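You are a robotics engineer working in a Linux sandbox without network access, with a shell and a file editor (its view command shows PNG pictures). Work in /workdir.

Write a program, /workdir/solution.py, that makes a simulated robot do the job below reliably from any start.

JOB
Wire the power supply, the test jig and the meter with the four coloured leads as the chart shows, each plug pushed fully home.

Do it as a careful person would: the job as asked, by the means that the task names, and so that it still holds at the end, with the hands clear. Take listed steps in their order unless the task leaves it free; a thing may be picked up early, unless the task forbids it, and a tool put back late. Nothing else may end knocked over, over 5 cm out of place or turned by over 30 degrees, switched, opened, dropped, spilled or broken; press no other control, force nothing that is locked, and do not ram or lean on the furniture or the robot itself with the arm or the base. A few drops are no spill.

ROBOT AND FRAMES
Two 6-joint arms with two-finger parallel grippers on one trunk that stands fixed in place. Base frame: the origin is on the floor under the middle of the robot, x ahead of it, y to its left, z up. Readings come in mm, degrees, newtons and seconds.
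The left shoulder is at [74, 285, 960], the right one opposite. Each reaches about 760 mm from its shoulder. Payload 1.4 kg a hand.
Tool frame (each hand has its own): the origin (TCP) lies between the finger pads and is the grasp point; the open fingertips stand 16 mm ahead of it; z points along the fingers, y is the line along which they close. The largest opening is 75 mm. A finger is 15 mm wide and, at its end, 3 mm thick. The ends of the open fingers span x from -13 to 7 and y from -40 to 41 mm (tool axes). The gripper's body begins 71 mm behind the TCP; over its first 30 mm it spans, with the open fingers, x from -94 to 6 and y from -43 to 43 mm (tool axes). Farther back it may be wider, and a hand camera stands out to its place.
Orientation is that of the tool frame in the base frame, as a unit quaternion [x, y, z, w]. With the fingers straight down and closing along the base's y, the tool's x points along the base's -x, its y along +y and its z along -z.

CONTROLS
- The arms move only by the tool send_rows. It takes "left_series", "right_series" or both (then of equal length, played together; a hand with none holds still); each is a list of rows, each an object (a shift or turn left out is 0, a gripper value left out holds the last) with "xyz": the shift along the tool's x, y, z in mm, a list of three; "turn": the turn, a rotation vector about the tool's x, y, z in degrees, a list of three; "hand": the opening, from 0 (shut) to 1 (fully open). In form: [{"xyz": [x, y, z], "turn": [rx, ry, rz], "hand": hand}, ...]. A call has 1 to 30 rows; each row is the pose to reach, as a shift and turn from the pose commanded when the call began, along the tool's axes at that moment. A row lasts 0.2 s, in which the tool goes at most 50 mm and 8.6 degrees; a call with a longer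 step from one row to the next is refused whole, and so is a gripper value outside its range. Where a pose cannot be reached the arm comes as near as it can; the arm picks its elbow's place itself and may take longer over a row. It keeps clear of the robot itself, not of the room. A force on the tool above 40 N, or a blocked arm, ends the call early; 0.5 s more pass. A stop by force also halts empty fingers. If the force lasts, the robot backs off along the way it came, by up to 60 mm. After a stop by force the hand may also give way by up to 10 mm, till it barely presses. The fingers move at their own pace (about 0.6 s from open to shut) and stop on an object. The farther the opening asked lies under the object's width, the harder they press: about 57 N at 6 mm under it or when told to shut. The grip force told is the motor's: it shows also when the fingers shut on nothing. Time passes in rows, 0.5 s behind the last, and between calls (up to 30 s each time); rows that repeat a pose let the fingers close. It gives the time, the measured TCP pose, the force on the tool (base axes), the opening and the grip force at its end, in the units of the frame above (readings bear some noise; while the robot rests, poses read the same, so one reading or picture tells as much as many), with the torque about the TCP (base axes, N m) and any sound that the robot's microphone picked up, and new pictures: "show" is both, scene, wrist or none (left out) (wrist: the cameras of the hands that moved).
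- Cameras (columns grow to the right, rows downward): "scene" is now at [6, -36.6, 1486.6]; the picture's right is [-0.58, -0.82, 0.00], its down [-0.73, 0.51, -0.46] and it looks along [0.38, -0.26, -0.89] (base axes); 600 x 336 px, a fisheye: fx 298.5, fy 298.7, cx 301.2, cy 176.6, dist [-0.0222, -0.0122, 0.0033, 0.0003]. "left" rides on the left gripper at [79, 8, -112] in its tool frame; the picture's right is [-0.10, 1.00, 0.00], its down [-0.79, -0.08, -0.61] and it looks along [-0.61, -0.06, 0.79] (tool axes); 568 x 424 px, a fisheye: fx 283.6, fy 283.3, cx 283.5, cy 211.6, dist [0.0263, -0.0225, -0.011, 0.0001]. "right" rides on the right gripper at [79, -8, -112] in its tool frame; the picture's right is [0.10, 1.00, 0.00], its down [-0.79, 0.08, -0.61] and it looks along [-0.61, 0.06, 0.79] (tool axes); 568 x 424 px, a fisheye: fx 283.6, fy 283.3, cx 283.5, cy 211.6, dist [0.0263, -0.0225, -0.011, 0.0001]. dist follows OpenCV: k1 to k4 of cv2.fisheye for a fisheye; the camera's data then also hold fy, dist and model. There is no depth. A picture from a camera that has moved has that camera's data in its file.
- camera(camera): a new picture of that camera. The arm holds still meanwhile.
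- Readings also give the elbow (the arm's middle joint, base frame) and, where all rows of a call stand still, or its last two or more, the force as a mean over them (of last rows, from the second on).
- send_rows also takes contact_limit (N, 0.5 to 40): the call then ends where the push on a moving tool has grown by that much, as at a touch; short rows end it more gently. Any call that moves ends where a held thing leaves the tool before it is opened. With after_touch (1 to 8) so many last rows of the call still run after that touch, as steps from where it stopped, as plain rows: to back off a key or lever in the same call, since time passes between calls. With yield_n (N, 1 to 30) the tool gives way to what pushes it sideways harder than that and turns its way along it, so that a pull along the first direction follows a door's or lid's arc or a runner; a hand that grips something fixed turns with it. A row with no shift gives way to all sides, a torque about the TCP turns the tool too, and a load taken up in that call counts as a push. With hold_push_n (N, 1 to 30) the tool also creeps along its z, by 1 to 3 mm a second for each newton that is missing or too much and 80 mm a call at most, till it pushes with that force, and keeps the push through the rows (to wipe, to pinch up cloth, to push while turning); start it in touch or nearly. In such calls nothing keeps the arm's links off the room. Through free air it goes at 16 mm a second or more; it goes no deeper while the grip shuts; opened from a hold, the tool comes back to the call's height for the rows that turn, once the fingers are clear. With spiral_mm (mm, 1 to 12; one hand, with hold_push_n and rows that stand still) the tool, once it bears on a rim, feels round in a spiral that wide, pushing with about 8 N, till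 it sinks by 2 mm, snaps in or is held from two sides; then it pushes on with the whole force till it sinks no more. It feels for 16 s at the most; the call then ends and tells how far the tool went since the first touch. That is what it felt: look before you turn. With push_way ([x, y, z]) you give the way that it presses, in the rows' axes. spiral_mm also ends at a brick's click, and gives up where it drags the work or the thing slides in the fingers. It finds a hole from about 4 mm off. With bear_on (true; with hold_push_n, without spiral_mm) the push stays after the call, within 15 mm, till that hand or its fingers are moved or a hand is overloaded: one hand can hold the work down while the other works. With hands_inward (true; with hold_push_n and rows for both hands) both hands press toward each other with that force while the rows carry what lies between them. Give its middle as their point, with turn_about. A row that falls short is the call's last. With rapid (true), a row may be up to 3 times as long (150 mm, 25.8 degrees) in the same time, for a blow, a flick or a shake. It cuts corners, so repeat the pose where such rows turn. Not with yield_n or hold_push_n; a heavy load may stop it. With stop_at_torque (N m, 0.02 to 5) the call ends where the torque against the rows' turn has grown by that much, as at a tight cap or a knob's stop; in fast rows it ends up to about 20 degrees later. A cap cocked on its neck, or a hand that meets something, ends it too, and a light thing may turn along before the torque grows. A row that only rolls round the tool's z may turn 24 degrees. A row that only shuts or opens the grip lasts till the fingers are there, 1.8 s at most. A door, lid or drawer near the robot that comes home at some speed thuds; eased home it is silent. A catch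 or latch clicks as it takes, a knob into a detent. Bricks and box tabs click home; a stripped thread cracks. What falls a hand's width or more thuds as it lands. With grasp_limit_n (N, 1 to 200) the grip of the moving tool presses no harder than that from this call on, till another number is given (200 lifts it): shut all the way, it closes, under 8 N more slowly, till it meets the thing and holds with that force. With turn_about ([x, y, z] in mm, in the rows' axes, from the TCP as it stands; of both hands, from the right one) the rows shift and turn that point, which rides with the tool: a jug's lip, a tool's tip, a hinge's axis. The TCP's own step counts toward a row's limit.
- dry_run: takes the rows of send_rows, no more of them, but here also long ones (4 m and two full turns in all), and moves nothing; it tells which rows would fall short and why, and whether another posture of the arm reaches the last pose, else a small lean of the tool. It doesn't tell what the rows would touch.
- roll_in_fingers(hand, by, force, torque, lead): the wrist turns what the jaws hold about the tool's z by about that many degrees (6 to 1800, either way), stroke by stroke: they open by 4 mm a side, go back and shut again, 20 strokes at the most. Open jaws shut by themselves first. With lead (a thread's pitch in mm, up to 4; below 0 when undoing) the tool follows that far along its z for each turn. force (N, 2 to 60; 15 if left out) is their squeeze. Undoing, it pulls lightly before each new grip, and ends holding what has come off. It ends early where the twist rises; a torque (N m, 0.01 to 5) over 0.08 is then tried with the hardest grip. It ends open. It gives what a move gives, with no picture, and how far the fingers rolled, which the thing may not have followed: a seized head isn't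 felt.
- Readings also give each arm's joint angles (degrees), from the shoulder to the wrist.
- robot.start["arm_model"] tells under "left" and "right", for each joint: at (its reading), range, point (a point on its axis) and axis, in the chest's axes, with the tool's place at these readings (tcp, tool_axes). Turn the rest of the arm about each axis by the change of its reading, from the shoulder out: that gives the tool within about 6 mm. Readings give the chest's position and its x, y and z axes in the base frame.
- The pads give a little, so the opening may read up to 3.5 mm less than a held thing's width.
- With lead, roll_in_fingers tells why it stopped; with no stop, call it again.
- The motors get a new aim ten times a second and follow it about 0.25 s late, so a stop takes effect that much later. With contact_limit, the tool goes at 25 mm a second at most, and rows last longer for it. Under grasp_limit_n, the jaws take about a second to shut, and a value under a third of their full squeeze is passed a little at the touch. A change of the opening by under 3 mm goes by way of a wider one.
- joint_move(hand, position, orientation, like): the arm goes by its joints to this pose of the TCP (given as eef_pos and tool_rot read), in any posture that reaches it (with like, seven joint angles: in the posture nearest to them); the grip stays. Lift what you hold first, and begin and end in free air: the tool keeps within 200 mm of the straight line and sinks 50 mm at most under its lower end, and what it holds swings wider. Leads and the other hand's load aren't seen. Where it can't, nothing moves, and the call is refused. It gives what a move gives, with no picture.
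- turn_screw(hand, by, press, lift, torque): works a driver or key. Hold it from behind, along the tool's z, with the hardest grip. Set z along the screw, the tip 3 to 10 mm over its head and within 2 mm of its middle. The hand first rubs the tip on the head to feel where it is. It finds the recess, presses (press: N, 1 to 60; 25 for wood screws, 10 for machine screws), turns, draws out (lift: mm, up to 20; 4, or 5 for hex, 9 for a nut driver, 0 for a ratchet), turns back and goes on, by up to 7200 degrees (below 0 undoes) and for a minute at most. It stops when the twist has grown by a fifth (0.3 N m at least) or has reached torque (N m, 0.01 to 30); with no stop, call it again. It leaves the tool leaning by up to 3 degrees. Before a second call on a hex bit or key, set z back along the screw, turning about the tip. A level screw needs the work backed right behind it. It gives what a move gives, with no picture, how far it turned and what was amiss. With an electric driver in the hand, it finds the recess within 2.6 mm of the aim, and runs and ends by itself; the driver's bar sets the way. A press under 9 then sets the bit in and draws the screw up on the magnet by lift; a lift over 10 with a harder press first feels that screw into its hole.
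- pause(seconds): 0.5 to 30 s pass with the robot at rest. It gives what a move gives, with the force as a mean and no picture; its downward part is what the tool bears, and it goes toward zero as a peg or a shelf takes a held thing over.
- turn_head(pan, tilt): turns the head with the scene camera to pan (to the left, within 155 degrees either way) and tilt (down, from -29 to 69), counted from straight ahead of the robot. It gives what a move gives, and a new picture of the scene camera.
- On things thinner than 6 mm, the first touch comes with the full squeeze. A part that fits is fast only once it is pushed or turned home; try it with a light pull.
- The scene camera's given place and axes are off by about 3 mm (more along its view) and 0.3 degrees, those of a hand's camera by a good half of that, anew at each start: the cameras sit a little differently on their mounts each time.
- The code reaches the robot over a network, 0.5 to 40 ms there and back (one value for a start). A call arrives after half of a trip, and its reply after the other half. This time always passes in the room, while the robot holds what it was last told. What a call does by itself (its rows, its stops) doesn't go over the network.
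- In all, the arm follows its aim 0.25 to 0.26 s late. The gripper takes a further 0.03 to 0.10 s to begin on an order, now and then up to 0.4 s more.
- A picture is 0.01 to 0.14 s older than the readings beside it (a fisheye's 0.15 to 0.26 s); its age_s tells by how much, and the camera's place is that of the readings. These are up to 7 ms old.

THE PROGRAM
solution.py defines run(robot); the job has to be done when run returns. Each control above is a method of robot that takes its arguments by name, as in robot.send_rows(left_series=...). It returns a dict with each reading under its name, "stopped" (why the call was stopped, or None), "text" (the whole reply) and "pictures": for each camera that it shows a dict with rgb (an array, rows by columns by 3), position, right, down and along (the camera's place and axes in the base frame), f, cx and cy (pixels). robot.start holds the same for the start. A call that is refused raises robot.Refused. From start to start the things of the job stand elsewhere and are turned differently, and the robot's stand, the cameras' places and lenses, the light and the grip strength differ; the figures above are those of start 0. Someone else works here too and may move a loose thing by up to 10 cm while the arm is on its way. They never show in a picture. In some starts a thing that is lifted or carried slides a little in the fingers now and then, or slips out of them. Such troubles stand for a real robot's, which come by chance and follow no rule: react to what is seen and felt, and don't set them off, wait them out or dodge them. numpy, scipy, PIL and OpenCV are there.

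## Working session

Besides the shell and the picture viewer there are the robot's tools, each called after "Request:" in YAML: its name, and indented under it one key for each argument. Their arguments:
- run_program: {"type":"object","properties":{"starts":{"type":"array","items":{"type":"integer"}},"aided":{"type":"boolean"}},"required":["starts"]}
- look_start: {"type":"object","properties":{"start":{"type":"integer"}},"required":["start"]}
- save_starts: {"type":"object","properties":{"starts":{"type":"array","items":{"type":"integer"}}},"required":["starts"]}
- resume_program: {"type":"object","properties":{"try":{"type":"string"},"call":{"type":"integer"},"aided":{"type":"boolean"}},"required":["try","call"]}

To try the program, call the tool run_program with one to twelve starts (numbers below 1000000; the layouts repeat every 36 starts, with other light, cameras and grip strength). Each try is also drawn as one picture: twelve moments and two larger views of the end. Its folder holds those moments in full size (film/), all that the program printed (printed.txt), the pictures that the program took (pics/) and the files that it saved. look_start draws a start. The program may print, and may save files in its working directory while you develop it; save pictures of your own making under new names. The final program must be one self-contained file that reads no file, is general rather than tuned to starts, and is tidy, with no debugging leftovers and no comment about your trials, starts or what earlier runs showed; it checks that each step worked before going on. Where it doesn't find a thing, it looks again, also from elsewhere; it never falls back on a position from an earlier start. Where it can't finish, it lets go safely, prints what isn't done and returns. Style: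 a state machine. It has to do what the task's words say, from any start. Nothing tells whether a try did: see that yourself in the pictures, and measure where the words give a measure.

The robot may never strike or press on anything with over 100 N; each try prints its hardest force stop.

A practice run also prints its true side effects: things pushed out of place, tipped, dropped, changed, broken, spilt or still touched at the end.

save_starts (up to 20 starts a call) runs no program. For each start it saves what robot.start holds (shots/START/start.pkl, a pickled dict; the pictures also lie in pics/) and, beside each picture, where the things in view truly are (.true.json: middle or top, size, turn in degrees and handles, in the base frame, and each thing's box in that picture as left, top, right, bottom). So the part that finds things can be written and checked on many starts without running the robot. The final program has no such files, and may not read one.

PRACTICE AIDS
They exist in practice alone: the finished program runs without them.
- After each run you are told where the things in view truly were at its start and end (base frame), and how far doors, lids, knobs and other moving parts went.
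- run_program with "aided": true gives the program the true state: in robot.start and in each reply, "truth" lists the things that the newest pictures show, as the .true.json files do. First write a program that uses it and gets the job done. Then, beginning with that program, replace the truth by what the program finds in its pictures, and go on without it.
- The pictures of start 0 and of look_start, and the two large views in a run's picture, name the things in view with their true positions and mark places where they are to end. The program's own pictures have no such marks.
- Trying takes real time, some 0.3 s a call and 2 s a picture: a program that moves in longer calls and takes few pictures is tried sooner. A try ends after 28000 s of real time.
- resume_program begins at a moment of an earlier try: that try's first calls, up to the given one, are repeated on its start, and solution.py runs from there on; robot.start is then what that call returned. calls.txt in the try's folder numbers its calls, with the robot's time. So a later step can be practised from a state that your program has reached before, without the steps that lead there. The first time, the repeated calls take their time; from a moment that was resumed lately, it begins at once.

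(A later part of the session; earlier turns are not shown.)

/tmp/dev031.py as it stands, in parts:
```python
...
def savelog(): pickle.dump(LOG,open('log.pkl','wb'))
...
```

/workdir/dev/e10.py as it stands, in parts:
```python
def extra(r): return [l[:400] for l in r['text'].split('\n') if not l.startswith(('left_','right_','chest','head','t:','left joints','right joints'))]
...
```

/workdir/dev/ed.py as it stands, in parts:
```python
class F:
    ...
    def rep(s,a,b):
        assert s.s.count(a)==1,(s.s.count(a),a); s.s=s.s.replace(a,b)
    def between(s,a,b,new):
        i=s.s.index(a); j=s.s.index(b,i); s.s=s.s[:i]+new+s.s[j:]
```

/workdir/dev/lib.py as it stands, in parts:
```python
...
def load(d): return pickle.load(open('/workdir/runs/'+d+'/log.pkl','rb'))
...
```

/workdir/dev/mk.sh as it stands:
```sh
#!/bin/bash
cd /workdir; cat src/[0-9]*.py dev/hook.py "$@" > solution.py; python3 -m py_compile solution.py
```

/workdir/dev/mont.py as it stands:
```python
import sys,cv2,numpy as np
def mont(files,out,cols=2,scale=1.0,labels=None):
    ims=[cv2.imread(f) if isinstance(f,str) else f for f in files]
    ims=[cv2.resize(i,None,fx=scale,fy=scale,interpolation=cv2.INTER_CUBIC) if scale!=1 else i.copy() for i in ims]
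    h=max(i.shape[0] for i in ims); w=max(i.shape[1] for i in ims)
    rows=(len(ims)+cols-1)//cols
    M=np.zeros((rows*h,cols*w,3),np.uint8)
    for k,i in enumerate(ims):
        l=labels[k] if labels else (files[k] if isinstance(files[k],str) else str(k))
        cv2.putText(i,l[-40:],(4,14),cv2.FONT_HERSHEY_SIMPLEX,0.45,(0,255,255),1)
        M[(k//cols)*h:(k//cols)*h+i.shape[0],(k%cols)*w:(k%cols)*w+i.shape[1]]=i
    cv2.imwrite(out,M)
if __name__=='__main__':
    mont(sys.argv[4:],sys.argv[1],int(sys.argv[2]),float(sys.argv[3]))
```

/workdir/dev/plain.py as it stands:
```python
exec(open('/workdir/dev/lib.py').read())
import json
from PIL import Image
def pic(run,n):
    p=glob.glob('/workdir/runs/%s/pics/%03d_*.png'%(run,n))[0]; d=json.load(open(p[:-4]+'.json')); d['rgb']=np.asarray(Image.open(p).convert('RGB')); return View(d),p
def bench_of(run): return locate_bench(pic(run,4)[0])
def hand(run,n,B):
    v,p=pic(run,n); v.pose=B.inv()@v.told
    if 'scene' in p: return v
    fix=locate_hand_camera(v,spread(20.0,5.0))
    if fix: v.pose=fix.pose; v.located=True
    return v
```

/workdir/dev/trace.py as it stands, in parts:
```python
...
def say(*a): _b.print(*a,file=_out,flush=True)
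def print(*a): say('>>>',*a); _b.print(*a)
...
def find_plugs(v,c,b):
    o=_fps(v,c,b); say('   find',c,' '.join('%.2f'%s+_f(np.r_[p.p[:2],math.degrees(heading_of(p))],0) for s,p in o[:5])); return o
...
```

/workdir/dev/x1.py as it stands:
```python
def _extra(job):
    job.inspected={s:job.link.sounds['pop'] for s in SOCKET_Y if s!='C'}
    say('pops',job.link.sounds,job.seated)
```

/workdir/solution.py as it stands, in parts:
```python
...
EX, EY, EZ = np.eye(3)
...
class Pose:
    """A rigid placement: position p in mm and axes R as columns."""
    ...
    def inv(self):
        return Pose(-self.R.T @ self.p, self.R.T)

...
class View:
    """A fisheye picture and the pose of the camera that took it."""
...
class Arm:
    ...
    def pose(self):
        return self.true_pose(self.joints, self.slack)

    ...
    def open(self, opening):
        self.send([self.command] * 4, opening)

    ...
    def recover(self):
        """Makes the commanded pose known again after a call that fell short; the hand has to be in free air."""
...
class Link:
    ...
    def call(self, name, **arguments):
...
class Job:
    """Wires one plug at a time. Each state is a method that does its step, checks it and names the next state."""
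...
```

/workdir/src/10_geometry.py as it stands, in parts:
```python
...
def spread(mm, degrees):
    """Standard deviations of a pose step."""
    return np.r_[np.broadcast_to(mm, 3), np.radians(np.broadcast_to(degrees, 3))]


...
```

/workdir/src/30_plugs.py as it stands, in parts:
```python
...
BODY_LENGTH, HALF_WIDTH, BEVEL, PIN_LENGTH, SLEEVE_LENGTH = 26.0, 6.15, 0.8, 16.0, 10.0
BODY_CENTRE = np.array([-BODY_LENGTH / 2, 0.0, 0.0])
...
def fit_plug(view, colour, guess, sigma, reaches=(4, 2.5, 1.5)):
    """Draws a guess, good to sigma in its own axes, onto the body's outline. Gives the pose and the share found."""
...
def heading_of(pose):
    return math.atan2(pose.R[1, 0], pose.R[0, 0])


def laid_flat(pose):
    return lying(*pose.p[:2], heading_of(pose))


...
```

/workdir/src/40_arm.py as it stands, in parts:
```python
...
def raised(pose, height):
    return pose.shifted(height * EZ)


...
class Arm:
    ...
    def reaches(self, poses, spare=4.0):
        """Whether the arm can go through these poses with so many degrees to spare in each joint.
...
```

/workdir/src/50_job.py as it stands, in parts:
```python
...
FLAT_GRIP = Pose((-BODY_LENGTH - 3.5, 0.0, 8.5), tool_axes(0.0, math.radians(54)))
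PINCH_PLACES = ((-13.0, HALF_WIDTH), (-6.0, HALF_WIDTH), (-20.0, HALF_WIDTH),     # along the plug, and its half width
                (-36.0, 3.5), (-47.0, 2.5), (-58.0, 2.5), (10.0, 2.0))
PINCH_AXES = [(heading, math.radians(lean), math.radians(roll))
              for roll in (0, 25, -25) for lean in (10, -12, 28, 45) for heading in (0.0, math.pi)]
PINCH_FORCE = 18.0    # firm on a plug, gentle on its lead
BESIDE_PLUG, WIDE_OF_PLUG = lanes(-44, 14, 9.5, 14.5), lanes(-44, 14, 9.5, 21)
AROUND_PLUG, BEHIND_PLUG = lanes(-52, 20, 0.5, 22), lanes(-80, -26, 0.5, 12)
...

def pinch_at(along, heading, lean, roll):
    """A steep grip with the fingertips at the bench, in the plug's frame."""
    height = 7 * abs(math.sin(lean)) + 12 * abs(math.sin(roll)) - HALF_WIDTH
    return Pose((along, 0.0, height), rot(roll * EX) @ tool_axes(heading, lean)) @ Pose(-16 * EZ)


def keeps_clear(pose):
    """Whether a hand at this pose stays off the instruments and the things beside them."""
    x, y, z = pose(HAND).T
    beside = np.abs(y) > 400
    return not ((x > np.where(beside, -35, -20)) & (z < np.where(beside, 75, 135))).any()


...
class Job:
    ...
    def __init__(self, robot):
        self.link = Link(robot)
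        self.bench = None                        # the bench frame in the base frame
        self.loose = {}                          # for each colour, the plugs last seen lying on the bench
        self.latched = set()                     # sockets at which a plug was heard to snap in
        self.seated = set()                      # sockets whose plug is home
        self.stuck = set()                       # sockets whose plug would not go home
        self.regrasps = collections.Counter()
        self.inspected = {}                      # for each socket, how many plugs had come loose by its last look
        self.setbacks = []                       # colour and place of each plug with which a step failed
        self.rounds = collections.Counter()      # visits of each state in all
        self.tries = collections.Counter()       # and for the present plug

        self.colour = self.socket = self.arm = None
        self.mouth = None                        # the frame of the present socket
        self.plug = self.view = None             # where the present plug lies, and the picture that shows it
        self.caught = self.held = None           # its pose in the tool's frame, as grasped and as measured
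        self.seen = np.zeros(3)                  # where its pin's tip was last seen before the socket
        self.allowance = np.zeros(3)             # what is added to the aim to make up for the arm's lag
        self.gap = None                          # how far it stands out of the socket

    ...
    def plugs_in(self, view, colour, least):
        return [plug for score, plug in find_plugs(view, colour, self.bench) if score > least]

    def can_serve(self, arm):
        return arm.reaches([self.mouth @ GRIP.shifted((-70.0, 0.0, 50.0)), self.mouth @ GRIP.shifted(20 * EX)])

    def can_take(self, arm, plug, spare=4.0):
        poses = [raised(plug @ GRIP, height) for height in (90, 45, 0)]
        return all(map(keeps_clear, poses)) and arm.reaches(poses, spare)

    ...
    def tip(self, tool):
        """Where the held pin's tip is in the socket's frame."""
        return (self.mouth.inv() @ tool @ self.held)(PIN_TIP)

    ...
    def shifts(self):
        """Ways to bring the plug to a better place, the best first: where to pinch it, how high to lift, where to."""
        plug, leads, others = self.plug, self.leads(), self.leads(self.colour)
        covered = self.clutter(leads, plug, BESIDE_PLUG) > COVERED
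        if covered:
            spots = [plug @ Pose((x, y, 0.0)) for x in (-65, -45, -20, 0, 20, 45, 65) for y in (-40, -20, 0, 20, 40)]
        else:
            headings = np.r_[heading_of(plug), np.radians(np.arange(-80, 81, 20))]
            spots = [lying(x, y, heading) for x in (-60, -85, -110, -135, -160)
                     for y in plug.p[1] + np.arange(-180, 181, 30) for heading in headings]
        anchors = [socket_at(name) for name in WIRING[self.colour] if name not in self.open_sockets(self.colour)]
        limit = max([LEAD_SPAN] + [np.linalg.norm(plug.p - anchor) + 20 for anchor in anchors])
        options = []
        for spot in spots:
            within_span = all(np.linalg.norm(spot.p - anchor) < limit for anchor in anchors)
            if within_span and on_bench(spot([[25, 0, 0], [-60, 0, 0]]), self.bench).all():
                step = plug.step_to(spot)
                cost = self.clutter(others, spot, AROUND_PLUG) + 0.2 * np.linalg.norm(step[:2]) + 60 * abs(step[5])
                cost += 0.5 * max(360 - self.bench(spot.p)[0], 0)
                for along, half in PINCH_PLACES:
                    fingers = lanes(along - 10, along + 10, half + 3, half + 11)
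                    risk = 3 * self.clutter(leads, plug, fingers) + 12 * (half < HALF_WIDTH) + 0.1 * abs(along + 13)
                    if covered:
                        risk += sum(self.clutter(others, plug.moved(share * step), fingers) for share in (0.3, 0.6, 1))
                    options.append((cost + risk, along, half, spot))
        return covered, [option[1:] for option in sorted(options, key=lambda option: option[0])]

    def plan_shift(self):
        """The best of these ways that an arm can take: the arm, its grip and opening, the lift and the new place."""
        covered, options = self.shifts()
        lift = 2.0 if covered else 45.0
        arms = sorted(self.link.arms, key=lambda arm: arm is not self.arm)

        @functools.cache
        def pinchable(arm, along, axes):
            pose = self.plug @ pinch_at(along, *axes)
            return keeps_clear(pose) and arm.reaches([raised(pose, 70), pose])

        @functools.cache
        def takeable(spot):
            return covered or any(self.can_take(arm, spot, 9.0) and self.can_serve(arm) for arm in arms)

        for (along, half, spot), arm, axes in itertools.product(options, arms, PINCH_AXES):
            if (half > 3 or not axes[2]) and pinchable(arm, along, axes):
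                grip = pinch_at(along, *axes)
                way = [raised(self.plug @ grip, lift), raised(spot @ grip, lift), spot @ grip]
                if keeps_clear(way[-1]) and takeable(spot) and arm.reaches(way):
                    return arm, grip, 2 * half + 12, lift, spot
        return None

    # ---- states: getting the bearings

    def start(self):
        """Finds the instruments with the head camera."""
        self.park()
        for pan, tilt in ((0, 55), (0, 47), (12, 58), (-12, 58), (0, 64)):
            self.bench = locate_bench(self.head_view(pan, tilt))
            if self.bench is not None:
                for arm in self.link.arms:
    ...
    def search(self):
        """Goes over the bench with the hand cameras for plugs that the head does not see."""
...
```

```bash
cd /workdir && cat > dev/resume2.py <<'E'
exec(open('/workdir/dev/lib.py').read())
# resume2.py LOGRUN "seated,seated" [extra.py] : builds solution.py that starts anew (calibrating) from a resumed moment
import subprocess
L=load(sys.argv[1]); S=L[0][2]
st={k:v for k,v in S.items() if k not in('pictures','truth')}
st['pictures']={c:dict(p,rgb=np.zeros((4,4,3),np.uint8)) for c,p in S['pictures'].items()}
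seated=set(s for s in sys.argv[2].split(',') if s)
data=pickle.dumps((st,seated),0)
open('/workdir/dev/_resume.py','w').write('''
class _R:
    def __init__(s,r,st): s._r=r; s.start=st
    def __getattr__(s,n): return getattr(s._r,n)
def run(robot):
    st,seated=pickle.loads(%r)
    job=Job(_R(robot,st)); job.seated,job.latched=set(seated),set(seated)
    for a in job.link.arms: a.adrift=True; a.bench=Pose((490,-50,740))
    job.link.call('pause',seconds=0.5)
    for a in job.link.arms: a.recover()
    try:
        if '_extra' in globals(): _extra(job)
        job.run()
    except Exception: say(_tb.format_exc()); raise
    finally: savelog()
'''%(data,))
subprocess.run(['/workdir/dev/mk.sh','dev/trace.py','dev/_resume.py']+sys.argv[3:])
E
ls runs | tail -8
python3 - <<'E'
exec(open('/workdir/dev/plain.py').read())
run='037_start6063'; B=bench_of(run)
S=load('038_start6063')[0][2]
for side,ns in (('right',[704,725]),('left',[145,164,168])):
    rd=Pose(S[side+'_eef_pos'],Rotation.from_quat(S[side+'_tool_rot']).as_matrix()); mount=rd.inv()@View(S['pictures'][side]).told
    for n in ns:
        v=hand(run,n,B); T=v.pose@mount.inv()
        c='yellow' if side=='right' else 'red'
        o=find_plugs(v,c,B)
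        print(n,v.located,'tips',T(16*EZ),'z',T.R[:,2],[(round(s,2),p.inv()(T(16*EZ))) for s,p in o[:1]])
E
sed -n 660,668p runs/037_start6063/calls.txt; sed -n 105,135p runs/037_start6063/calls.txt | tr '\n' ';'
```

```text
037_start5052
037_start6063
037_start7074
037_start8085
037_start9096
038_start6063
039_start6063
040_start6063
704 True tips [ -98.53 -288.29   18.46] z [ 0.48  0.02 -0.88] [(np.float32(0.49), array([ 9.63, -3.2 , 12.31]))]
725 True tips [-148.64 -265.97   15.27] z [ 0.36 -0.31 -0.88] [(np.float32(0.54), array([16.07, -2.15,  9.12]))]
145 True tips [-151.61  176.44   20.1 ] z [ 0.25 -0.36 -0.9 ] [(np.float32(0.66), array([-15.88,   0.54,  13.95]))]
164 True tips [-98.87 183.53 124.98] z [-0.14 -0.01 -0.99] [(np.float32(0.69), array([ -1.4 ,  12.44, 118.83]))]
168 True tips [-112.03  169.95   21.4 ] z [ 0.74  0.11 -0.66] [(np.float32(0.6), array([-19.11,  -0.07,  15.25]))]
660 671.6 s camera
661 673.3 s send_rows
662 675.2 s send_rows
663 677.3 s send_rows
664 678.8 s send_rows
665 680.9 s send_rows
666 683.2 s send_rows
667 684.7 s send_rows
668 687.0 s send_rows
105 194.9 s send_rows;106 199.8 s send_rows;107 200.8 s turn_head;108 201.5 s dry_run;109 205.8 s send_rows;110 205.8 s camera;111 206.4 s dry_run;112 206.4 s dry_run;113 206.4 s dry_run;114 206.4 s dry_run;115 206.4 s dry_run;116 206.4 s dry_run;117 206.4 s dry_run;118 206.5 s dry_run;119 210.0 s send_rows;120 210.0 s camera;121 212.1 s send_rows;122 214.0 s send_rows;123 216.2 s send_rows;124 218.1 s send_rows;125 220.2 s send_rows;126 222.1 s send_rows;127 224.2 s send_rows;128 224.9 s send_rows;129 227.4 s send_rows;130 229.7 s send_rows;131 231.7 s send_rows;132 234.0 s send_rows;133 234.7 s joint_move;134 234.7 s dry_run;135 237.8 s send_rows;
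```

```bash
cd /workdir && cat runs/039_start6063/printed.txt runs/040_start6063/printed.txt; head -3 runs/039_start6063/calls.txt; python3 dev/resume2.py 038_start6063 "0 V,IN -,24 V,IN +,C,COM,A" && tail -c 600 solution.py
```

```text
['t: 687.0', 'right_eef_pos: [397.4, -294.8, 822.1]', 'right_tool_rot: [-0.009, 0.972, 0.019, 0.236]', 'right_ft_force: [-0.7, -1.4, -5.9]', 'right_mean force: [-0.3, -0.88, -4.97]', 'right_ft_torque: [-0.02, -0.1, 0.04]', 'right_opening: 15.9', 'right_gripper_force: 0.0', "right joints allow a turn about the tool's z of: [120.0, -120.0]", 'stops so far: 1, the hardest at 40 N']
['t: 224.9', 'right_eef_pos: [201.6, -520.2, 998.3]', 'right_tool_rot: [0.414, 0.91, 0.011, -0.014]', 'right_ft_force: [-0.3, -0.7, -0.7]', 'right_mean force: [-0.18, 0.52, -0.05]', 'right_ft_torque: [-0.03, 0.0, 0.01]', 'right_opening: 75.0', 'right_gripper_force: 0.0', "left joints allow a turn about the tool's z of: [160.0, -80.0]", 'stops so far: 1, the hardest at 40 N', 'stopped in row 1 (left hand): the force on the tool passed its limit at 40 N (the readings are from after the stop); the commanded pose is now the measured one']
1 4.4 s send_rows
2 8.1 s send_rows
3 9.2 s turn_head
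0000\\u0000\\u0000\\u0000\\u0000\\u0000\\u0000\\u0000\\u0000\np335\ng146\ntp336\nRp337\ntp338\nbsssg120\n((lp339\nV24 V\np340\naVC\np341\naVCOM\np342\naVIN +\np343\naVIN -\np344\naVA\np345\naV0 V\np346\natp347\nRp348\ntp349\n.')
    job=Job(_R(robot,st)); job.seated,job.latched=set(seated),set(seated)
    for a in job.link.arms: a.adrift=True; a.bench=Pose((490,-50,740))
    job.link.call('pause',seconds=0.5)
    for a in job.link.arms: a.recover()
    try:
        if '_extra' in globals(): _extra(job)
        job.run()
    except Exception: say(_tb.format_exc()); raise
    finally: savelog()
```

Request:
resume_program:
  try: "037_start6063"
  call: 656
  aided: true

```text
start 6063: the program ran to its end; ended at 834 s after 98 calls; force stops 1, the hardest at 40 N; side effects: none; picture: runs/041_start6063/film.png
truly, at the start (base frame, mm): black test lead middle [299.0, 117.0, 743.0]; black plug middle [404.0, 200.0, 746.0], turned -85.0 degrees; black plug middle [416.0, 51.0, 746.0], turned -85.0 degrees; red test lead middle [235.0, 36.0, 745.0]; red plug middle [338.0, 126.0, 746.0], turned -78.0 degrees; red plug middle [354.0, -21.0, 746.0], turned -83.0 degrees; blue test lead middle [225.0, -42.0, 742.0]; blue plug middle [346.0, 14.0, 746.0], turned -98.0 degrees; blue plug middle [325.0, -131.0, 746.0], turned -99.0 degrees; yellow test lead middle [244.0, -279.0, 743.0]; yellow plug middle [344.0, -190.0, 746.0], turned -83.0 degrees; yellow plug middle [364.0, -339.0, 746.0], turned -83.0 degrees
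truly, at the end (base frame, mm): black test lead middle [367.0, 138.0, 760.0]; black plug middle [473.0, 225.0, 785.0], turned -90.0 degrees; black plug middle [473.0, 50.0, 785.0], turned -90.0 degrees; red test lead middle [366.0, 87.0, 764.0]; red plug middle [473.0, 170.0, 785.0], turned -90.0 degrees; red plug middle [473.0, 0.0, 785.0], turned -90.0 degrees; blue test lead middle [373.0, -265.0, 761.0]; blue plug middle [473.0, -150.0, 785.0], turned -90.0 degrees; blue plug middle [473.0, -380.0, 785.0], turned -90.0 degrees; yellow test lead middle [373.0, -154.0, 760.0]; yellow plug middle [473.0, -50.0, 785.0], turned -90.0 degrees; yellow plug middle [473.0, -270.0, 785.0], turned -90.0 degrees; carton of cable ties middle [495.0, 495.0, 760.0], turned -93.0 degrees; spool of purple wire middle [495.0, -510.0, 763.0], turned -90.0 degrees; spool of grey wire middle [495.0, -595.0, 763.0], turned -90.0 degrees; carton of crimps middle [495.0, 410.0, 760.0], turned -91.0 degrees
```

```bash
cd /workdir && cut -c1-200 runs/041_start6063/trace.txt | sed -n 1,90p
```

```text
== START None None None i 4
   bench [493.22 -54.69 745.18]
== CALIBRATE None None None i 7
     look 8 True [7.7 2.0 4.5 2.9 1.9 -1.2] 
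     look 10 True [2.5 2.3 -2.1 0.8 -0.8 -0.3] 
     look 12 True [0.4 -1.6 -2.0 0.0 -0.1 -0.2] 
     look 16 True [9.3 -5.3 6.0 -1.8 -2.0 1.6] 
     look 18 True [0.4 -3.1 0.8 -0.4 -0.4 0.1] 
     look 20 True [-0.7 1.3 0.2 -0.2 -0.4 -0.1] 
== SURVEY None None None i 21
   find yellow 0.44[-109 -286 7]
   loose {'yellow': ['[-109 -286 7]']}
== CHOOSE None None None i 24
== AIM yellow VOLT right i 24
     look 26 True [3.4 -0.5 -1.3 -0.3 0.2 0.1] 
   find yellow 0.52[-109 -289 0] 0.22[-168 -284 172] 0.17[-156 -102 -120] 0.17[-198 -237 120] 0.17[-195 -204 97]
   fit_plug yellow [-109.3 -287.9 6.3] hd 3 d [-0.2 0.6 0.1] [-5.3 2.3 2.7] share 0.91 loc True
   clutter 61 behind 53 lean -8
== SHIFT yellow VOLT right i 27
     look 30 True [0.4 2.1 -0.2 0.1 -0.0 0.2] 
   fit_plug yellow [-108.1 -287.8 6.2] hd 4 d [1.1 0.1 0.0] [-0.3 -1.8 1.8] share 0.77 loc True
   lower True 1 [0.7 -0.3 -0.3]
   shifted to [-91 -247 3]
== AIM yellow VOLT right i 36
     look 38 True [-0.0 0.5 -0.6 0.2 -0.1 0.1] 
   find yellow 0.55[-93 -249 -15] 0.24[-153 -219 -38] 0.18[-170 -200 -38] 0.16[-208 -119 -120] 0.15[-37 56 172]
   fit_plug yellow [-92.5 -249.1 6.5] hd -17 d [0.5 0.6 0.4] [-1.8 3.0 -1.8] share 0.98 loc True
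   clutter 0 behind 93 lean -8
== GRASP yellow VOLT right i 41
     look 42 True [0.6 0.8 1.3 0.2 -0.2 0.2] 
   fit_plug yellow [-91.7 -248.6 6.5] hd -15 d [0.6 0.7 0.3] [3.5 0.1 1.8] share 1.00 loc True
   lower True 1 [2.0 1.0 0.0]
   held [-2.9 0.0 -0.2] open 11.7
== CLEAR yellow VOLT right i 45
== LIFT yellow VOLT right i 47
== MEASURE yellow VOLT right i 48
     look 49 True [-1.8 0.7 -0.2 -0.0 0.2 0.2] tip [-104.1 -2.4 8.4]
   fit_held yellow tip [-0.0 -0.3 -0.9] pitch -0.2 [0.61 0.63 0.68 0.75 0.33 0.48] loc True
     look 51 True [0.8 -1.0 0.6 0.1 -0.2 -0.2] tip [-35.8 -1.7 -0.4]
== APPROACH yellow VOLT right i 52
     look 54 True [0.9 -0.1 1.3 0.0 -0.3 -0.1] tip [-3.1 0.2 0.9]
   tip [-3.3 0.2 0.2] seen [-3.1 0.2 0.9] open 11.7
== CATCH yellow VOLT right i 55
   tip [4.6 -0.1 0.1] seen [-3.1 0.2 0.9] open 11.7
== PRESS yellow VOLT right i 56
     F 3 True [6.1 0.4 0.6] 
     F 6 True [9.5 0.6 1.6] 
     F 8 True [11.7 0.6 2.1] 
     F 10 True [12.7 0.7 2.5] 
     F 12 True [13.8 0.8 3.0] 
     F 14 True [18.1 0.9 3.6] snap
     F 10.0 True [17.7 0.6 2.1] 
     F 2.0 True [16.0 0.4 1.5] 
   tip [16.0 0.4 1.5] seen [-3.1 0.2 0.9] open 11.7
== RELEASE yellow VOLT right i 64
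== CHECK yellow VOLT right i 66
     look 68 True [-1.0 -0.1 -0.4 -0.1 0.4 -0.1] 
   gap VOLT -0.3 True
== SURVEY yellow VOLT right i 69
   loose {'yellow': ['[-109 -286 7]']}
== INSPECT yellow VOLT right i 69
     look 73 True [1.9 -2.9 2.7 -0.1 0.2 -0.0] 
   gap 0 V -0.1 True
== INSPECT black 0 V right i 74
     look 76 True [0.6 -0.2 0.8 0.1 0.1 -0.2] 
   gap IN - -0.6 True
== INSPECT black IN - right i 77
     look 79 True [-0.4 -0.6 -1.4 0.2 0.3 -0.0] 
   gap 24 V -0.6 True
== INSPECT red 24 V right i 80
     look 84 True [-0.3 -0.4 -3.3 -0.3 0.4 -0.4] 
   gap IN + -0.1 True
== INSPECT red IN + right i 85
     look 87 True [-1.2 0.1 -0.6 -0.2 0.4 -0.0] 
   gap C -0.1 True
== INSPECT blue C right i 88
     look 90 True [-1.1 0.5 -0.0 0.1 0.3 0.0] 
   gap COM -0.1 True
== INSPECT blue COM right i 91
     look 93 True [0.0 0.1 -0.3 0.0 0.1 -0.1] 
   gap A -0.1 True
== INSPECT yellow A right i 94
     look 96 True [-0.6 -0.0 -0.1 -0.0 0.2 -0.0] 
   gap VOLT -0.3 True
== INSPECT yellow VOLT right i 97
== FINISH yellow VOLT right i 97
```

```bash
cd /workdir && cat > dev/shifts.py <<'E'
exec(open('/workdir/dev/lib.py').read())
import re,os
for d in sorted(sum([glob.glob('/workdir/runs/%s_*'%r) for r in sys.argv[1:]],[])):
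    if not os.path.exists(d+'/trace.txt'): continue
    T=open(d+'/trace.txt').read()
    if '== SHIFT' not in T: continue
    L=pickle.load(open(d+'/log.pkl','rb'))
    segs=re.split(r'(?m)^== ',T)
    for k,s in enumerate(segs):
        if not s.startswith('SHIFT'): continue
        h=s.split('\n')[0].split(); i0=int(h[-1]); side=h[-3]
        i1=int(segs[k+1].split('\n')[0].split()[-1])
        shut=[i for i in range(i0,i1) if 'grasp_limit_n' in L[i][1]]
        cl=re.search(r'clutter (\d+)',segs[k-1]); cl=cl and cl.group(1)
        if not shut: print(os.path.basename(d),i0,h[1],'cl',cl,'no shut',re.findall(r'>>>.*',s)); continue
        i=shut[-1]; side=[x for x in L[i][1] if x.endswith('series')][0].split('_')[0]
        note=[L[j][2]['note'] for j in range(i0,i) if 'note' in L[j][2]][-1]; P=Pose(*note['P'])
        T_=Pose(*L[i-1][2]['state'][side]['pose']); tip=P.inv()(T_(16*EZ)); z=P.R.T@T_.R[:,2]
        to=re.search(r'shifted to \[(.*)\]',s); low=re.search(r'lower (.*)',s).group(1)
        got=None
        for s2 in segs[k+1:k+3]:
            m=re.search(r'fit_plug \w+ \[(\S+) (\S+) \S+\] hd (\S+)',s2)
            if m and s2.startswith('AIM'): got=np.array(m.groups(),float); break
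        to=np.array(to.group(1).split(),float)
        print(os.path.basename(d),i0,h[1],'cl',cl,'tip',tip.round(1),'z',z.round(1),'low',low,'open',L[i][2][side+'_opening'],L[i+1][2][side+'_opening'],'F',np.round(L[i][2][side+'_ft_force']),'move',(to-np.r_[P.p[:2],math.degrees(heading_of(P))]).round(0),'err',None if got is None else (got-to).round(0),'->',segs[k+2].split()[0],'STOP' if any(L[j][2].get('stopped') for j in range(i0,i1)) else '')
E
python3 dev/shifts.py 031 032 033 036 038 041 2>&1 | cut -c1-230
```

```text
031_start13 237 blue cl 48 no shut []
031_start13 252 blue cl 39 no shut []
031_start13 341 yellow cl 73 no shut []
031_start14 182 blue cl 141 no shut []
031_start14 237 blue cl 43 no shut []
031_start14 262 blue cl 44 no shut []
031_start15 101 red cl 38 no shut ['>>> red plug for 24 V: the way down is blocked']
031_start15 128 red cl 38 no shut ['>>> red plug for 24 V: the way down is blocked']
031_start15 162 red cl 0 no shut []
031_start15 218 blue cl 0 no shut []
031_start15 349 yellow cl 33 no shut []
031_start15 370 yellow cl 0 no shut []
031_start15 434 yellow cl 90 no shut []
031_start15 482 red cl 38 no shut []
031_start16 211 blue cl 44 no shut []
031_start17 63 black cl 0 no shut []
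031_start17 119 red cl 0 no shut ['>>> red plug for 24 V: out of reach']
031_start17 771 red cl 20 no shut []
031_start17 989 red cl 0 no shut []
031_start18 148 red cl 38 no shut []
031_start18 210 blue cl 0 no shut []
031_start18 298 yellow cl 79 no shut []
031_start18 316 yellow cl 0 no shut []
031_start19 102 red cl 37 no shut []
031_start19 307 yellow cl 21 no shut []
031_start2 29 black cl 0 no shut []
031_start2 308 yellow cl 0 no shut []
031_start4 297 yellow cl 82 no shut []
031_start5 269 yellow cl 45 no shut []
031_start6 176 blue cl 0 no shut []
031_start6 301 yellow cl 28 no shut []
032_start20 253 yellow cl 39 no shut []
032_start20 310 yellow cl 0 no shut []
032_start20 326 yellow cl 38 no shut []
032_start21 25 black cl 0 no shut []
032_start21 311 yellow cl 30 no shut []
032_start22 233 blue cl 44 no shut []
032_start22 250 blue cl 68 no shut []
032_start22 337 yellow cl 0 no shut []
032_start23 282 yellow cl 27 no shut []
032_start23 294 yellow cl 28 no shut []
032_start24 26 black cl 0 no shut []
032_start24 320 yellow cl 41 no shut []
032_start24 377 yellow cl 0 no shut []
032_start24 468 yellow cl 0 no shut []
032_start24 550 yellow cl 23 no shut []
032_start25 107 red cl 0 no shut []
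032_start25 306 yellow cl 44 no shut []
032_start26 239 blue cl 42 no shut []
032_start26 287 yellow cl 30 no shut []
032_start27 132 red cl 39 no shut []
032_start27 258 yellow cl 52 no shut []
032_start28 247 yellow cl 52 no shut []
032_start30 64 black cl 21 no shut []
032_start30 284 yellow cl 30 no shut []
032_start30 341 yellow cl 55 no shut []
032_start31 251 yellow cl 45 no shut []
032_start31 309 yellow cl 49 no shut []
033_start108 62 black cl 0 no shut []
033_start111 245 yellow cl 55 no shut []
033_start111 297 yellow cl 16 no shut []
033_start115 107 red cl 38 no shut []
033_start115 232 blue cl 0 no shut []
033_start115 432 yellow cl 26 no shut []
033_start115 444 yellow cl 29 no shut []
033_start115 457 yellow cl 13 no shut []
033_start116 291 yellow cl 93 no shut []
033_start117 131 red cl 56 no shut []
033_start117 293 yellow cl 71 no shut []
033_start117 310 yellow cl 64 no shut []
033_start117 329 yellow cl 63 no shut []
033_start118 135 red cl 33 no shut []
033_start118 224 blue cl 50 no shut []
033_start118 242 blue cl 44 no shut []
033_start119 247 yellow cl 40 no shut []
033_start120 246 yellow cl 23 no shut []
033_start120 271 yellow cl 11 no shut []
033_start120 370 yellow cl 53 no shut []
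033_start32 218 blue cl 46 no shut []
033_start32 235 blue cl 44 no shut []
033_start32 250 blue cl 29 no shut []
033_start33 302 yellow cl 45 no shut []
033_start33 316 yellow cl 52 no shut []
033_start34 185 blue cl 158 no shut []
033_start34 203 blue cl 128 no shut []
033_start34 266 blue cl 49 no shut []
033_start34 325 yellow cl 56 no shut []
033_start35 259 yellow cl 56 no shut []
036_start201 25 black cl 0 tip [-14.6   1.   -4.4] z [ 0.2  0.  -1. ] low True 1 [-1.5 0.9 1.6] open 12.4 12.4 F [ 2. -0.  8.] move [77.  1.  1.] err [-2. -5.  0.] -> GRASP 
036_start201 159 black cl 103 tip [-57.9  -0.7  -4. ] z [ 0.2 -0.  -1. ] low True 7 [-0.4 -0.4 2.1] open 2.8 2.8 F [ 1. -0.  7.] move [-18.  68.   0.] err [-6. -0.  3.] -> GRASP 
036_start201 196 black cl 95 tip [-58.1  -0.1  -3.8] z [ 0.2  0.  -1. ] low True 1 [-0.2 -0.0 1.6] open 2.8 2.8 F [-4.  2.  7.] move [-5. 61. -1.] err [-3. -6. -1.] -> SHIFT 
036_start201 208 black cl 55 tip [-5.6 -1.  -4.9] z [ 0.2 -0.  -1. ] low True 1 [-0.5 -0.9 1.6] open 12.4 12.4 F [-3.  0.  6.] move [ -1. -29.  -1.] err [-0. -0. -1.] -> GRASP 
036_start201 269 red cl 34 tip [-6.   0.2 -4.5] z [ 0.2 -0.  -1. ] low True 3 [-0.1 0.3 1.2] open 12.4 12.4 F [1. 1. 6.] move [ 3. 20.  0.] err [  1. -10.   3.] -> GRASP 
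036_start201 430 yellow cl 30 tip [-13.7  -1.5  -2.8] z [ 0.4 -0.  -0.9] low True 1 [-1.1 -1.1 -0.2] open 12.4 12.4 F [1. 2. 7.] move [25. 10. -0.] err [2. 2. 1.] -> GRASP 
036_start203 279 yellow cl 25 tip [-11.8  -0.2  -6. ] z [ 0.2  0.  -1. ] low True 1 [-0.1 -1.2 -0.4] open 12.4 12.4 F [1. 1. 4.] move [  5. -20.   2.] err [ 2. 11.  2.] -> SHIFT 
036_start203 291 yellow cl 19 tip [-11.7  -0.5  -6. ] z [ 0.2  0.  -1. ] low True 1 [-0.3 -1.4 -1.0] open 12.4 12.4 F [-2.  0.  4.] move [  5. -19.   1.] err [ 3. 16.  1.] -> SHIFT 
036_start203 303 yellow cl 17 tip [-12.9  -1.5  -5.2] z [ 0.2  0.  -1. ] low True 1 [-1.5 -0.5 -0.0] open 12.4 12.4 F [-1.  0.  4.] move [  6. -19.   1.] err [ 6. 21.  4.] -> GRASP 
036_start203 365 black cl 0 tip [-20.7  -0.3   5. ] z [ 0.7  0.3 -0.6] low True 3 [-0.8 -0.2 1.1] open 13.6 12.1 F [-1.  1.  5.] move [-41.  -0.  -1.] err [ 4.  2. -3.] -> GRASP 
036_start205 302 yellow cl 0 tip [-19.2  -1.2   4.1] z [ 0.7 -0.3 -0.7] low True 1 [0.7 -1.0 1.0] open 12.5 12.5 F [-6.  2.  5.] move [-41.   1.   6.] err [ 0. -5.  2.] -> GRASP 
036_start205 363 yellow cl 50 tip [-36.8   1.3  -1.6] z [ 0.5 -0.  -0.9] low True 1 [0.5 1.4 0.9] open 7.2 7.2 F [-5. -1.  2.] move [-0. 30.  0.] err [-2.  1. -2.] -> GRASP 
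036_start207 54 black cl 0 tip [-20.1   0.1   7.3] z [ 0.7  0.3 -0.6] low True 7 [-0.1 -0.0 3.2] open 13.8 12.3 F [ 0. -0.  6.] move [-37.  -0.  -0.] err [ 1.  9. -2.] -> GRASP 
036_start207 171 red cl 5 tip [-14.    0.9  -4.1] z [ 0.2  0.  -1. ] low True 1 [-0.6 1.1 0.9] open 12.5 12.5 F [-1. -0.  6.] move [ 19. -60.  -0.] err [ 0.  4. -1.] -> GRASP 
036_start207 278 red cl 36 tip [-13.4   1.3  -1.7] z [ 0.5  0.  -0.9] low True 1 [0.3 1.3 1.1] open 12.5 12.5 F [-0. -0.  5.] move [  8. -27.   1.] err [-2.  4. -1.] -> GRASP 
036_start207 368 yellow cl 48 tip [-8.   0.7 -3.1] z [ 0.4  0.  -0.9] low True 1 [-1.9 -0.4 -0.4] open 12.5 12.5 F [-1.  0.  6.] move [38. 22. -1.] err [-1.  2.  2.] -> GRASP 
036_start209 253 red cl 0 tip [-37.7   0.9  -1.8] z [ 0.7 -0.  -0.7] low True 1 [-1.4 1.1 -0.5] open 5.5 5.5 F [-1. -2.  4.] move [-48.   1.   2.] err [-4. -0.  1.] -> GRASP 
036_start211 320 yellow cl 45 tip [-12.5  -0.1  -2.5] z [ 0.5  0.  -0.9] low True 1 [0.5 0.1 0.5] open 12.4 12.4 F [ 0. -0.  5.] move [42. 14. -0.] err [-1. -1.  1.] -> GRASP 
036_start211 370 yellow cl 49 tip [-35.6  -0.6  -4.3] z [ 0.2 -0.  -1. ] low True 1 [-0.2 -0.7 0.3] open 12.0 12.0 F [-3. -1.  5.] move [ 1. 29.  1.] err [-0.  0.  0.] -> GRASP 
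036_start213 331 yellow cl 31 tip [-14.8  -0.6  -5. ] z [ 0.2 -0.  -1. ] low True 1 [-1.6 1.0 -0.0] open 12.5 12.5 F [-1.  0.  6.] move [ 2. 28. -1.] err [ 1. -4.  1.] -> GRASP 
036_start215 118 black cl 0 tip [-36.4  -0.6  -2.2] z [ 0.7  0.  -0.7] low True 3 [-0.4 -0.6 -0.7] open 5.2 5.2 F [-3.  3.  4.] move [-44.   0.  -0.] err [-2.  1. -1.] -> GRASP 
036_start215 340 yellow cl 57 tip [-19.5   1.6  -2.8] z [ 0.2 -0.  -1. ] low True 1 [0.4 1.6 1.7] open 12.4 12.4 F [-3. -2.  5.] move [-2. 20.  1.] err [1. 1. 2.] -> GRASP 
036_start219 304 yellow cl 54 tip [-36.5   0.7  -6.3] z [ 0.2 -0.  -1. ] low True 1 [-0.6 0.6 -0.2] open 11.9 11.9 F [1. 2. 6.] move [-37. -33.  -0.] err [ 2.  1. -4.] -> SHIFT 
036_start219 321 yellow cl 0 tip [-14.3  -0.9  -5.6] z [ 0.2  0.  -1. ] low True 1 [-0.8 -1.3 -0.3] open 12.5 12.5 F [-1.  1.  6.] move [ 17. -90.  -1.] err [-2.  1. -6.] -> GRASP 
036_start219 373 yellow cl 68 tip [11.4  1.2 -4.4] z [ 0.2  0.1 -1. ] low True 1 [1.4 -0.7 1.0] open 2.3 2.3 F [-2.  0.  5.] move [-16. -10.   3.] err [ -2.   4. -18.] -> SHIFT 
036_start219 385 yellow cl 46 tip [-11.3   0.8  -4.6] z [ 0.2  0.  -1. ] low True 1 [1.0 -1.5 0.4] open 12.5 12.5 F [ 0. -2.  5.] move [-18.  -5.   2.] err [ 2.  3. -5.] -> GRASP 
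036_start221 200 red cl 23 tip [-13.9   1.1  -1. ] z [ 0.2 -0.  -1. ] low True 7 [-1.0 0.7 4.2] open 12.5 12.5 F [-0.  1.  9.] move [-13. -25.   1.] err [9. 8. 2.] -> GRASP 
036_start221 333 yellow cl 46 tip [-13.7  -0.4  -1.3] z [ 0.7 -0.  -0.7] low True 1 [-0.7 -0.3 -0.1] open 12.2 12.2 F [0. 2. 5.] move [63. -7. -1.] err [ 0.  1. -1.] -> GRASP 
036_start223 103 red cl 37 tip [-8.1  0.7 -3.5] z [ 0.4 -0.  -0.9] low True 1 [-2.0 0.2 -0.3] open 12.5 12.5 F [ 0. -2.  7.] move [64. 14.  0.] err [ 2. -2.  1.] -> GRASP 
036_start223 228 blue cl 0 tip [-14.    0.6  -6.2] z [ 0.2  0.  -1. ] low True 1 [-0.7 0.8 -0.6] open 12.5 12.5 F [-2. -1.  4.] move [53. -1. -0.] err [-0.  4.  3.] -> GRASP 
036_start223 442 yellow cl 54 tip [-58.1  -1.7  -4.9] z [ 0.2 -0.  -1. ] low True 1 [-1.5 -0.6 -1.5] open 2.6 2.6 F [ 1. -1.  6.] move [21. 57.  1.] err [ 5.  4. 12.] -> GRASP 
038_start6063 118 red cl 37 tip [-12.5  -0.6  -2.4] z [ 0.2  0.  -1. ] low True 7 [0.7 -0.5 2.6] open 12.5 12.5 F [ 1.  1. 11.] move [19.  4.  1.] err [-3. -1.  1.] -> SHIFT 
038_start6063 141 red cl 3 tip [-15.1   1.2  -0.7] z [ 0.4  0.  -0.9] low True 7 [-2.2 0.8 2.0] open 12.4 12.4 F [-2.  2. 10.] move [35.  0.  1.] err [-2.  0. -1.] -> GRASP 
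038_start6063 248 red cl 0 tip [-12.4   0.4  -3.1] z [ 0.5  0.  -0.9] low True 1 [0.6 0.1 -0.4] open 12.2 12.2 F [-2. -1.  4.] move [ 32. -30.  -0.] err [-2.  0. -8.] -> GRASP 
038_start6063 370 blue cl 0 tip [-37.2   0.8  -5.4] z [ 0.2  0.  -1. ] low True 1 [-1.0 0.8 -0.6] open 5.6 5.6 F [-0.  1.  4.] move [64.  0.  0.] err [-0.  0.  2.] -> GRASP 
038_start6063 594 yellow cl 32 tip [-37.3  -0.6  -5.9] z [ 0.2  0.  -1. ] low True 1 [-1.1 -0.8 -0.8] open 5.7 5.7 F [1. 1. 5.] move [-8. 41.  2.] err [2. 0. 6.] -> SHIFT 
038_start6063 611 yellow cl 0 tip [-13.6  -0.4   2.1] z [ 0.5  0.4 -0.8] low True 1 [-0.5 -0.6 -0.7] open 14.2 12.8 F [1. 1. 4.] move [49. 30.  1.] err [-2. -1.  2.] -> GRASP 
038_start6063 725 yellow cl 65 tip [13.9 -1.   2.4] z [ 0.7 -0.  -0.7] low True 7 [3.9 0.0 2.8] open 0.0 0.0 F [-3.  2.  3.] move [23. 38. -2.] err [-30. -43. -48.] -> AIM 
038_start6063 747 yellow cl 189 tip [-57.7   1.2  -1.6] z [ 0.5 -0.  -0.9] low True 1 [1.1 0.5 0.2] open 0.0 0.0 F [-2.  0.  5.] move [ 58. -10.  -1.] err [-49.   1.   6.] -> AIM 
038_start6063 764 yellow cl 86 tip [ 7.7  0.4 -3.9] z [ 0.5  0.  -0.9] low True 1 [-1.3 2.0 -0.7] open 12.2 12.2 F [-2. -1.  3.] move [17. 43.  3.] err [ 3. -4.  4.] -> GRASP 
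041_start6063 27 yellow cl 61 tip [10.6 -0.3 -3.5] z [ 0.4  0.  -0.9] low True 1 [0.7 -0.3 -0.3] open 13.0 13.0 F [1. 1. 5.] move [17. 41. -1.] err [ -2.  -2. -20.] -> GRASP 
```

```bash
cd /workdir && cat dev/ed.py && python3 - <<'E'
import sys; sys.path.insert(0,'dev')
from ed import F
with F('src/50_job.py') as f:
    f.rep('''PINCH_PLACES = ((-13.0, HALF_WIDTH), (-6.0, HALF_WIDTH), (-20.0, HALF_WIDTH),     # along the plug, and its half width
                (-36.0, 3.5), (-47.0, 2.5), (-58.0, 2.5), (10.0, 2.0))
PINCH_AXES = [(heading, math.radians(lean), math.radians(roll))
              for roll in (0, 25, -25) for lean in (10, -12, 28, 45) for heading in (0.0, math.pi)]
''','''PINCH_PLACES = ((-13.0, HALF_WIDTH), (-6.0, HALF_WIDTH), (-20.0, HALF_WIDTH),     # along the plug, and its half width
                (0.0, HALF_WIDTH), (-36.0, 3.5), (-47.0, 2.5), (-58.0, 2.5))
PINCH_AXES = [(heading, math.radians(lean), math.radians(roll))
              for roll in (0, 25, -25) for lean in (10, -12, 28, 45) for heading in (0.0, math.pi)]
STEEP_AXES = PINCH_AXES[:4]    # only these catch a bare lead
''')
    f.rep('''def pinch_at(along, heading, lean, roll):
    """A steep grip with the fingertips at the bench, in the plug's frame."""
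    height = 7 * abs(math.sin(lean)) + 12 * abs(math.sin(roll)) - HALF_WIDTH
''','''def pinch_at(along, half, heading, lean, roll):
    """A grip from above on a part of this half width, with the fingertips near the bench, in the plug's frame."""
    height = max(half - 3.5, 0.0) + 7 * abs(math.sin(lean)) + 12 * abs(math.sin(roll)) - HALF_WIDTH
''')
    f.rep('''        self.setbacks = [] ''','''        self.missed = collections.Counter()      # pinches that caught nothing, by socket and place along the plug
        self.setbacks = [] ''')
    f.rep('''    def can_serve(self, arm):''','''    def plug_near(self, point, views):
        """The present colour's plug near a point, from the first of these pictures that shows one there."""
        for view in filter(None, views):
            for plug in self.plugs_in(view, self.colour, 0.38):
                if np.linalg.norm(plug(BODY_CENTRE) - point) < 70:
                    return laid_flat(fit_plug(view, self.colour, plug, spread((3, 3, 0.7), (3, 3, 6)))[0])
        return None

    def can_serve(self, arm):''')
    f.rep('''                    if covered:
                        risk += sum(''','''                    risk += 100 * self.missed[self.socket, along]
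                    if covered:
                        risk += sum(''')
    f.between('''    def plan_shift(self):''','''    # ---- states: getting the bearings''','''    def plan_shift(self):
        """The best of these ways that an arm can take: the arm, the place and axes of its pinch, the lift, where to."""
        covered, options = self.shifts()
        lift = 2.0 if covered else 45.0
        arms = sorted(self.link.arms, key=lambda arm: arm is not self.arm)

        @functools.cache
        def pinchable(arm, place, axes):
            pose = self.plug @ pinch_at(*place, *axes)
            return keeps_clear(pose) and arm.reaches([raised(pose, 70), pose])

        @functools.cache
        def takeable(spot):
            return covered or any(self.can_take(arm, spot, 9.0) and self.can_serve(arm) for arm in arms)

        for (place, spot), arm, axes in itertools.product(options, arms, PINCH_AXES):
            if (place[1] > 3 or axes in STEEP_AXES) and pinchable(arm, place, axes):
                grip = pinch_at(*place, *axes)
                way = [raised(self.plug @ grip, lift), raised(spot @ grip, lift), spot @ grip]
                if keeps_clear(way[-1]) and takeable(spot) and arm.reaches(way):
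                    return arm, place, axes, lift, spot
        return None

''')
E
grep -n "def plan_shift" -B6 -A30 src/50_job.py
```

```text
class F:
    def __init__(s,n): s.n='/workdir/'+n; s.s=open(s.n).read()
    def __enter__(s): return s
    def __exit__(s,t,*a):
        if t is None: open(s.n,'w').write(s.s)
    def rep(s,a,b):
        assert s.s.count(a)==1,(s.s.count(a),a); s.s=s.s.replace(a,b)
    def between(s,a,b,new):
        i=s.s.index(a); j=s.s.index(b,i); s.s=s.s[:i]+new+s.s[j:]
217-                    risk += 100 * self.missed[self.socket, along]
218-                    if covered:
219-                        risk += sum(self.clutter(others, plug.moved(share * step), fingers) for share in (0.3, 0.6, 1))
220-                    options.append((cost + risk, along, half, spot))
221-        return covered, [option[1:] for option in sorted(options, key=lambda option: option[0])]
222-
223:    def plan_shift(self):
224-        """The best of these ways that an arm can take: the arm, the place and axes of its pinch, the lift, where to."""
225-        covered, options = self.shifts()
226-        lift = 2.0 if covered else 45.0
227-        arms = sorted(self.link.arms, key=lambda arm: arm is not self.arm)
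228-
229-        @functools.cache
230-        def pinchable(arm, place, axes):
231-            pose = self.plug @ pinch_at(*place, *axes)
232-            return keeps_clear(pose) and arm.reaches([raised(pose, 70), pose])
233-
234-        @functools.cache
235-        def takeable(spot):
236-            return covered or any(self.can_take(arm, spot, 9.0) and self.can_serve(arm) for arm in arms)
237-
238-        for (place, spot), arm, axes in itertools.product(options, arms, PINCH_AXES):
239-            if (place[1] > 3 or axes in STEEP_AXES) and pinchable(arm, place, axes):
240-                grip = pinch_at(*place, *axes)
241-                way = [raised(self.plug @ grip, lift), raised(spot @ grip, lift), spot @ grip]
242-                if keeps_clear(way[-1]) and takeable(spot) and arm.reaches(way):
243-                    return arm, place, axes, lift, spot
244-        return None
245-
246-    # ---- states: getting the bearings
247-
248-    def start(self):
249-        """Finds the instruments with the head camera."""
250-        self.park()
251-        for pan, tilt in ((0, 55), (0, 47), (12, 58), (-12, 58), (0, 64)):
252-            self.bench = locate_bench(self.head_view(pan, tilt))
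253-            if self.bench is not None:
```

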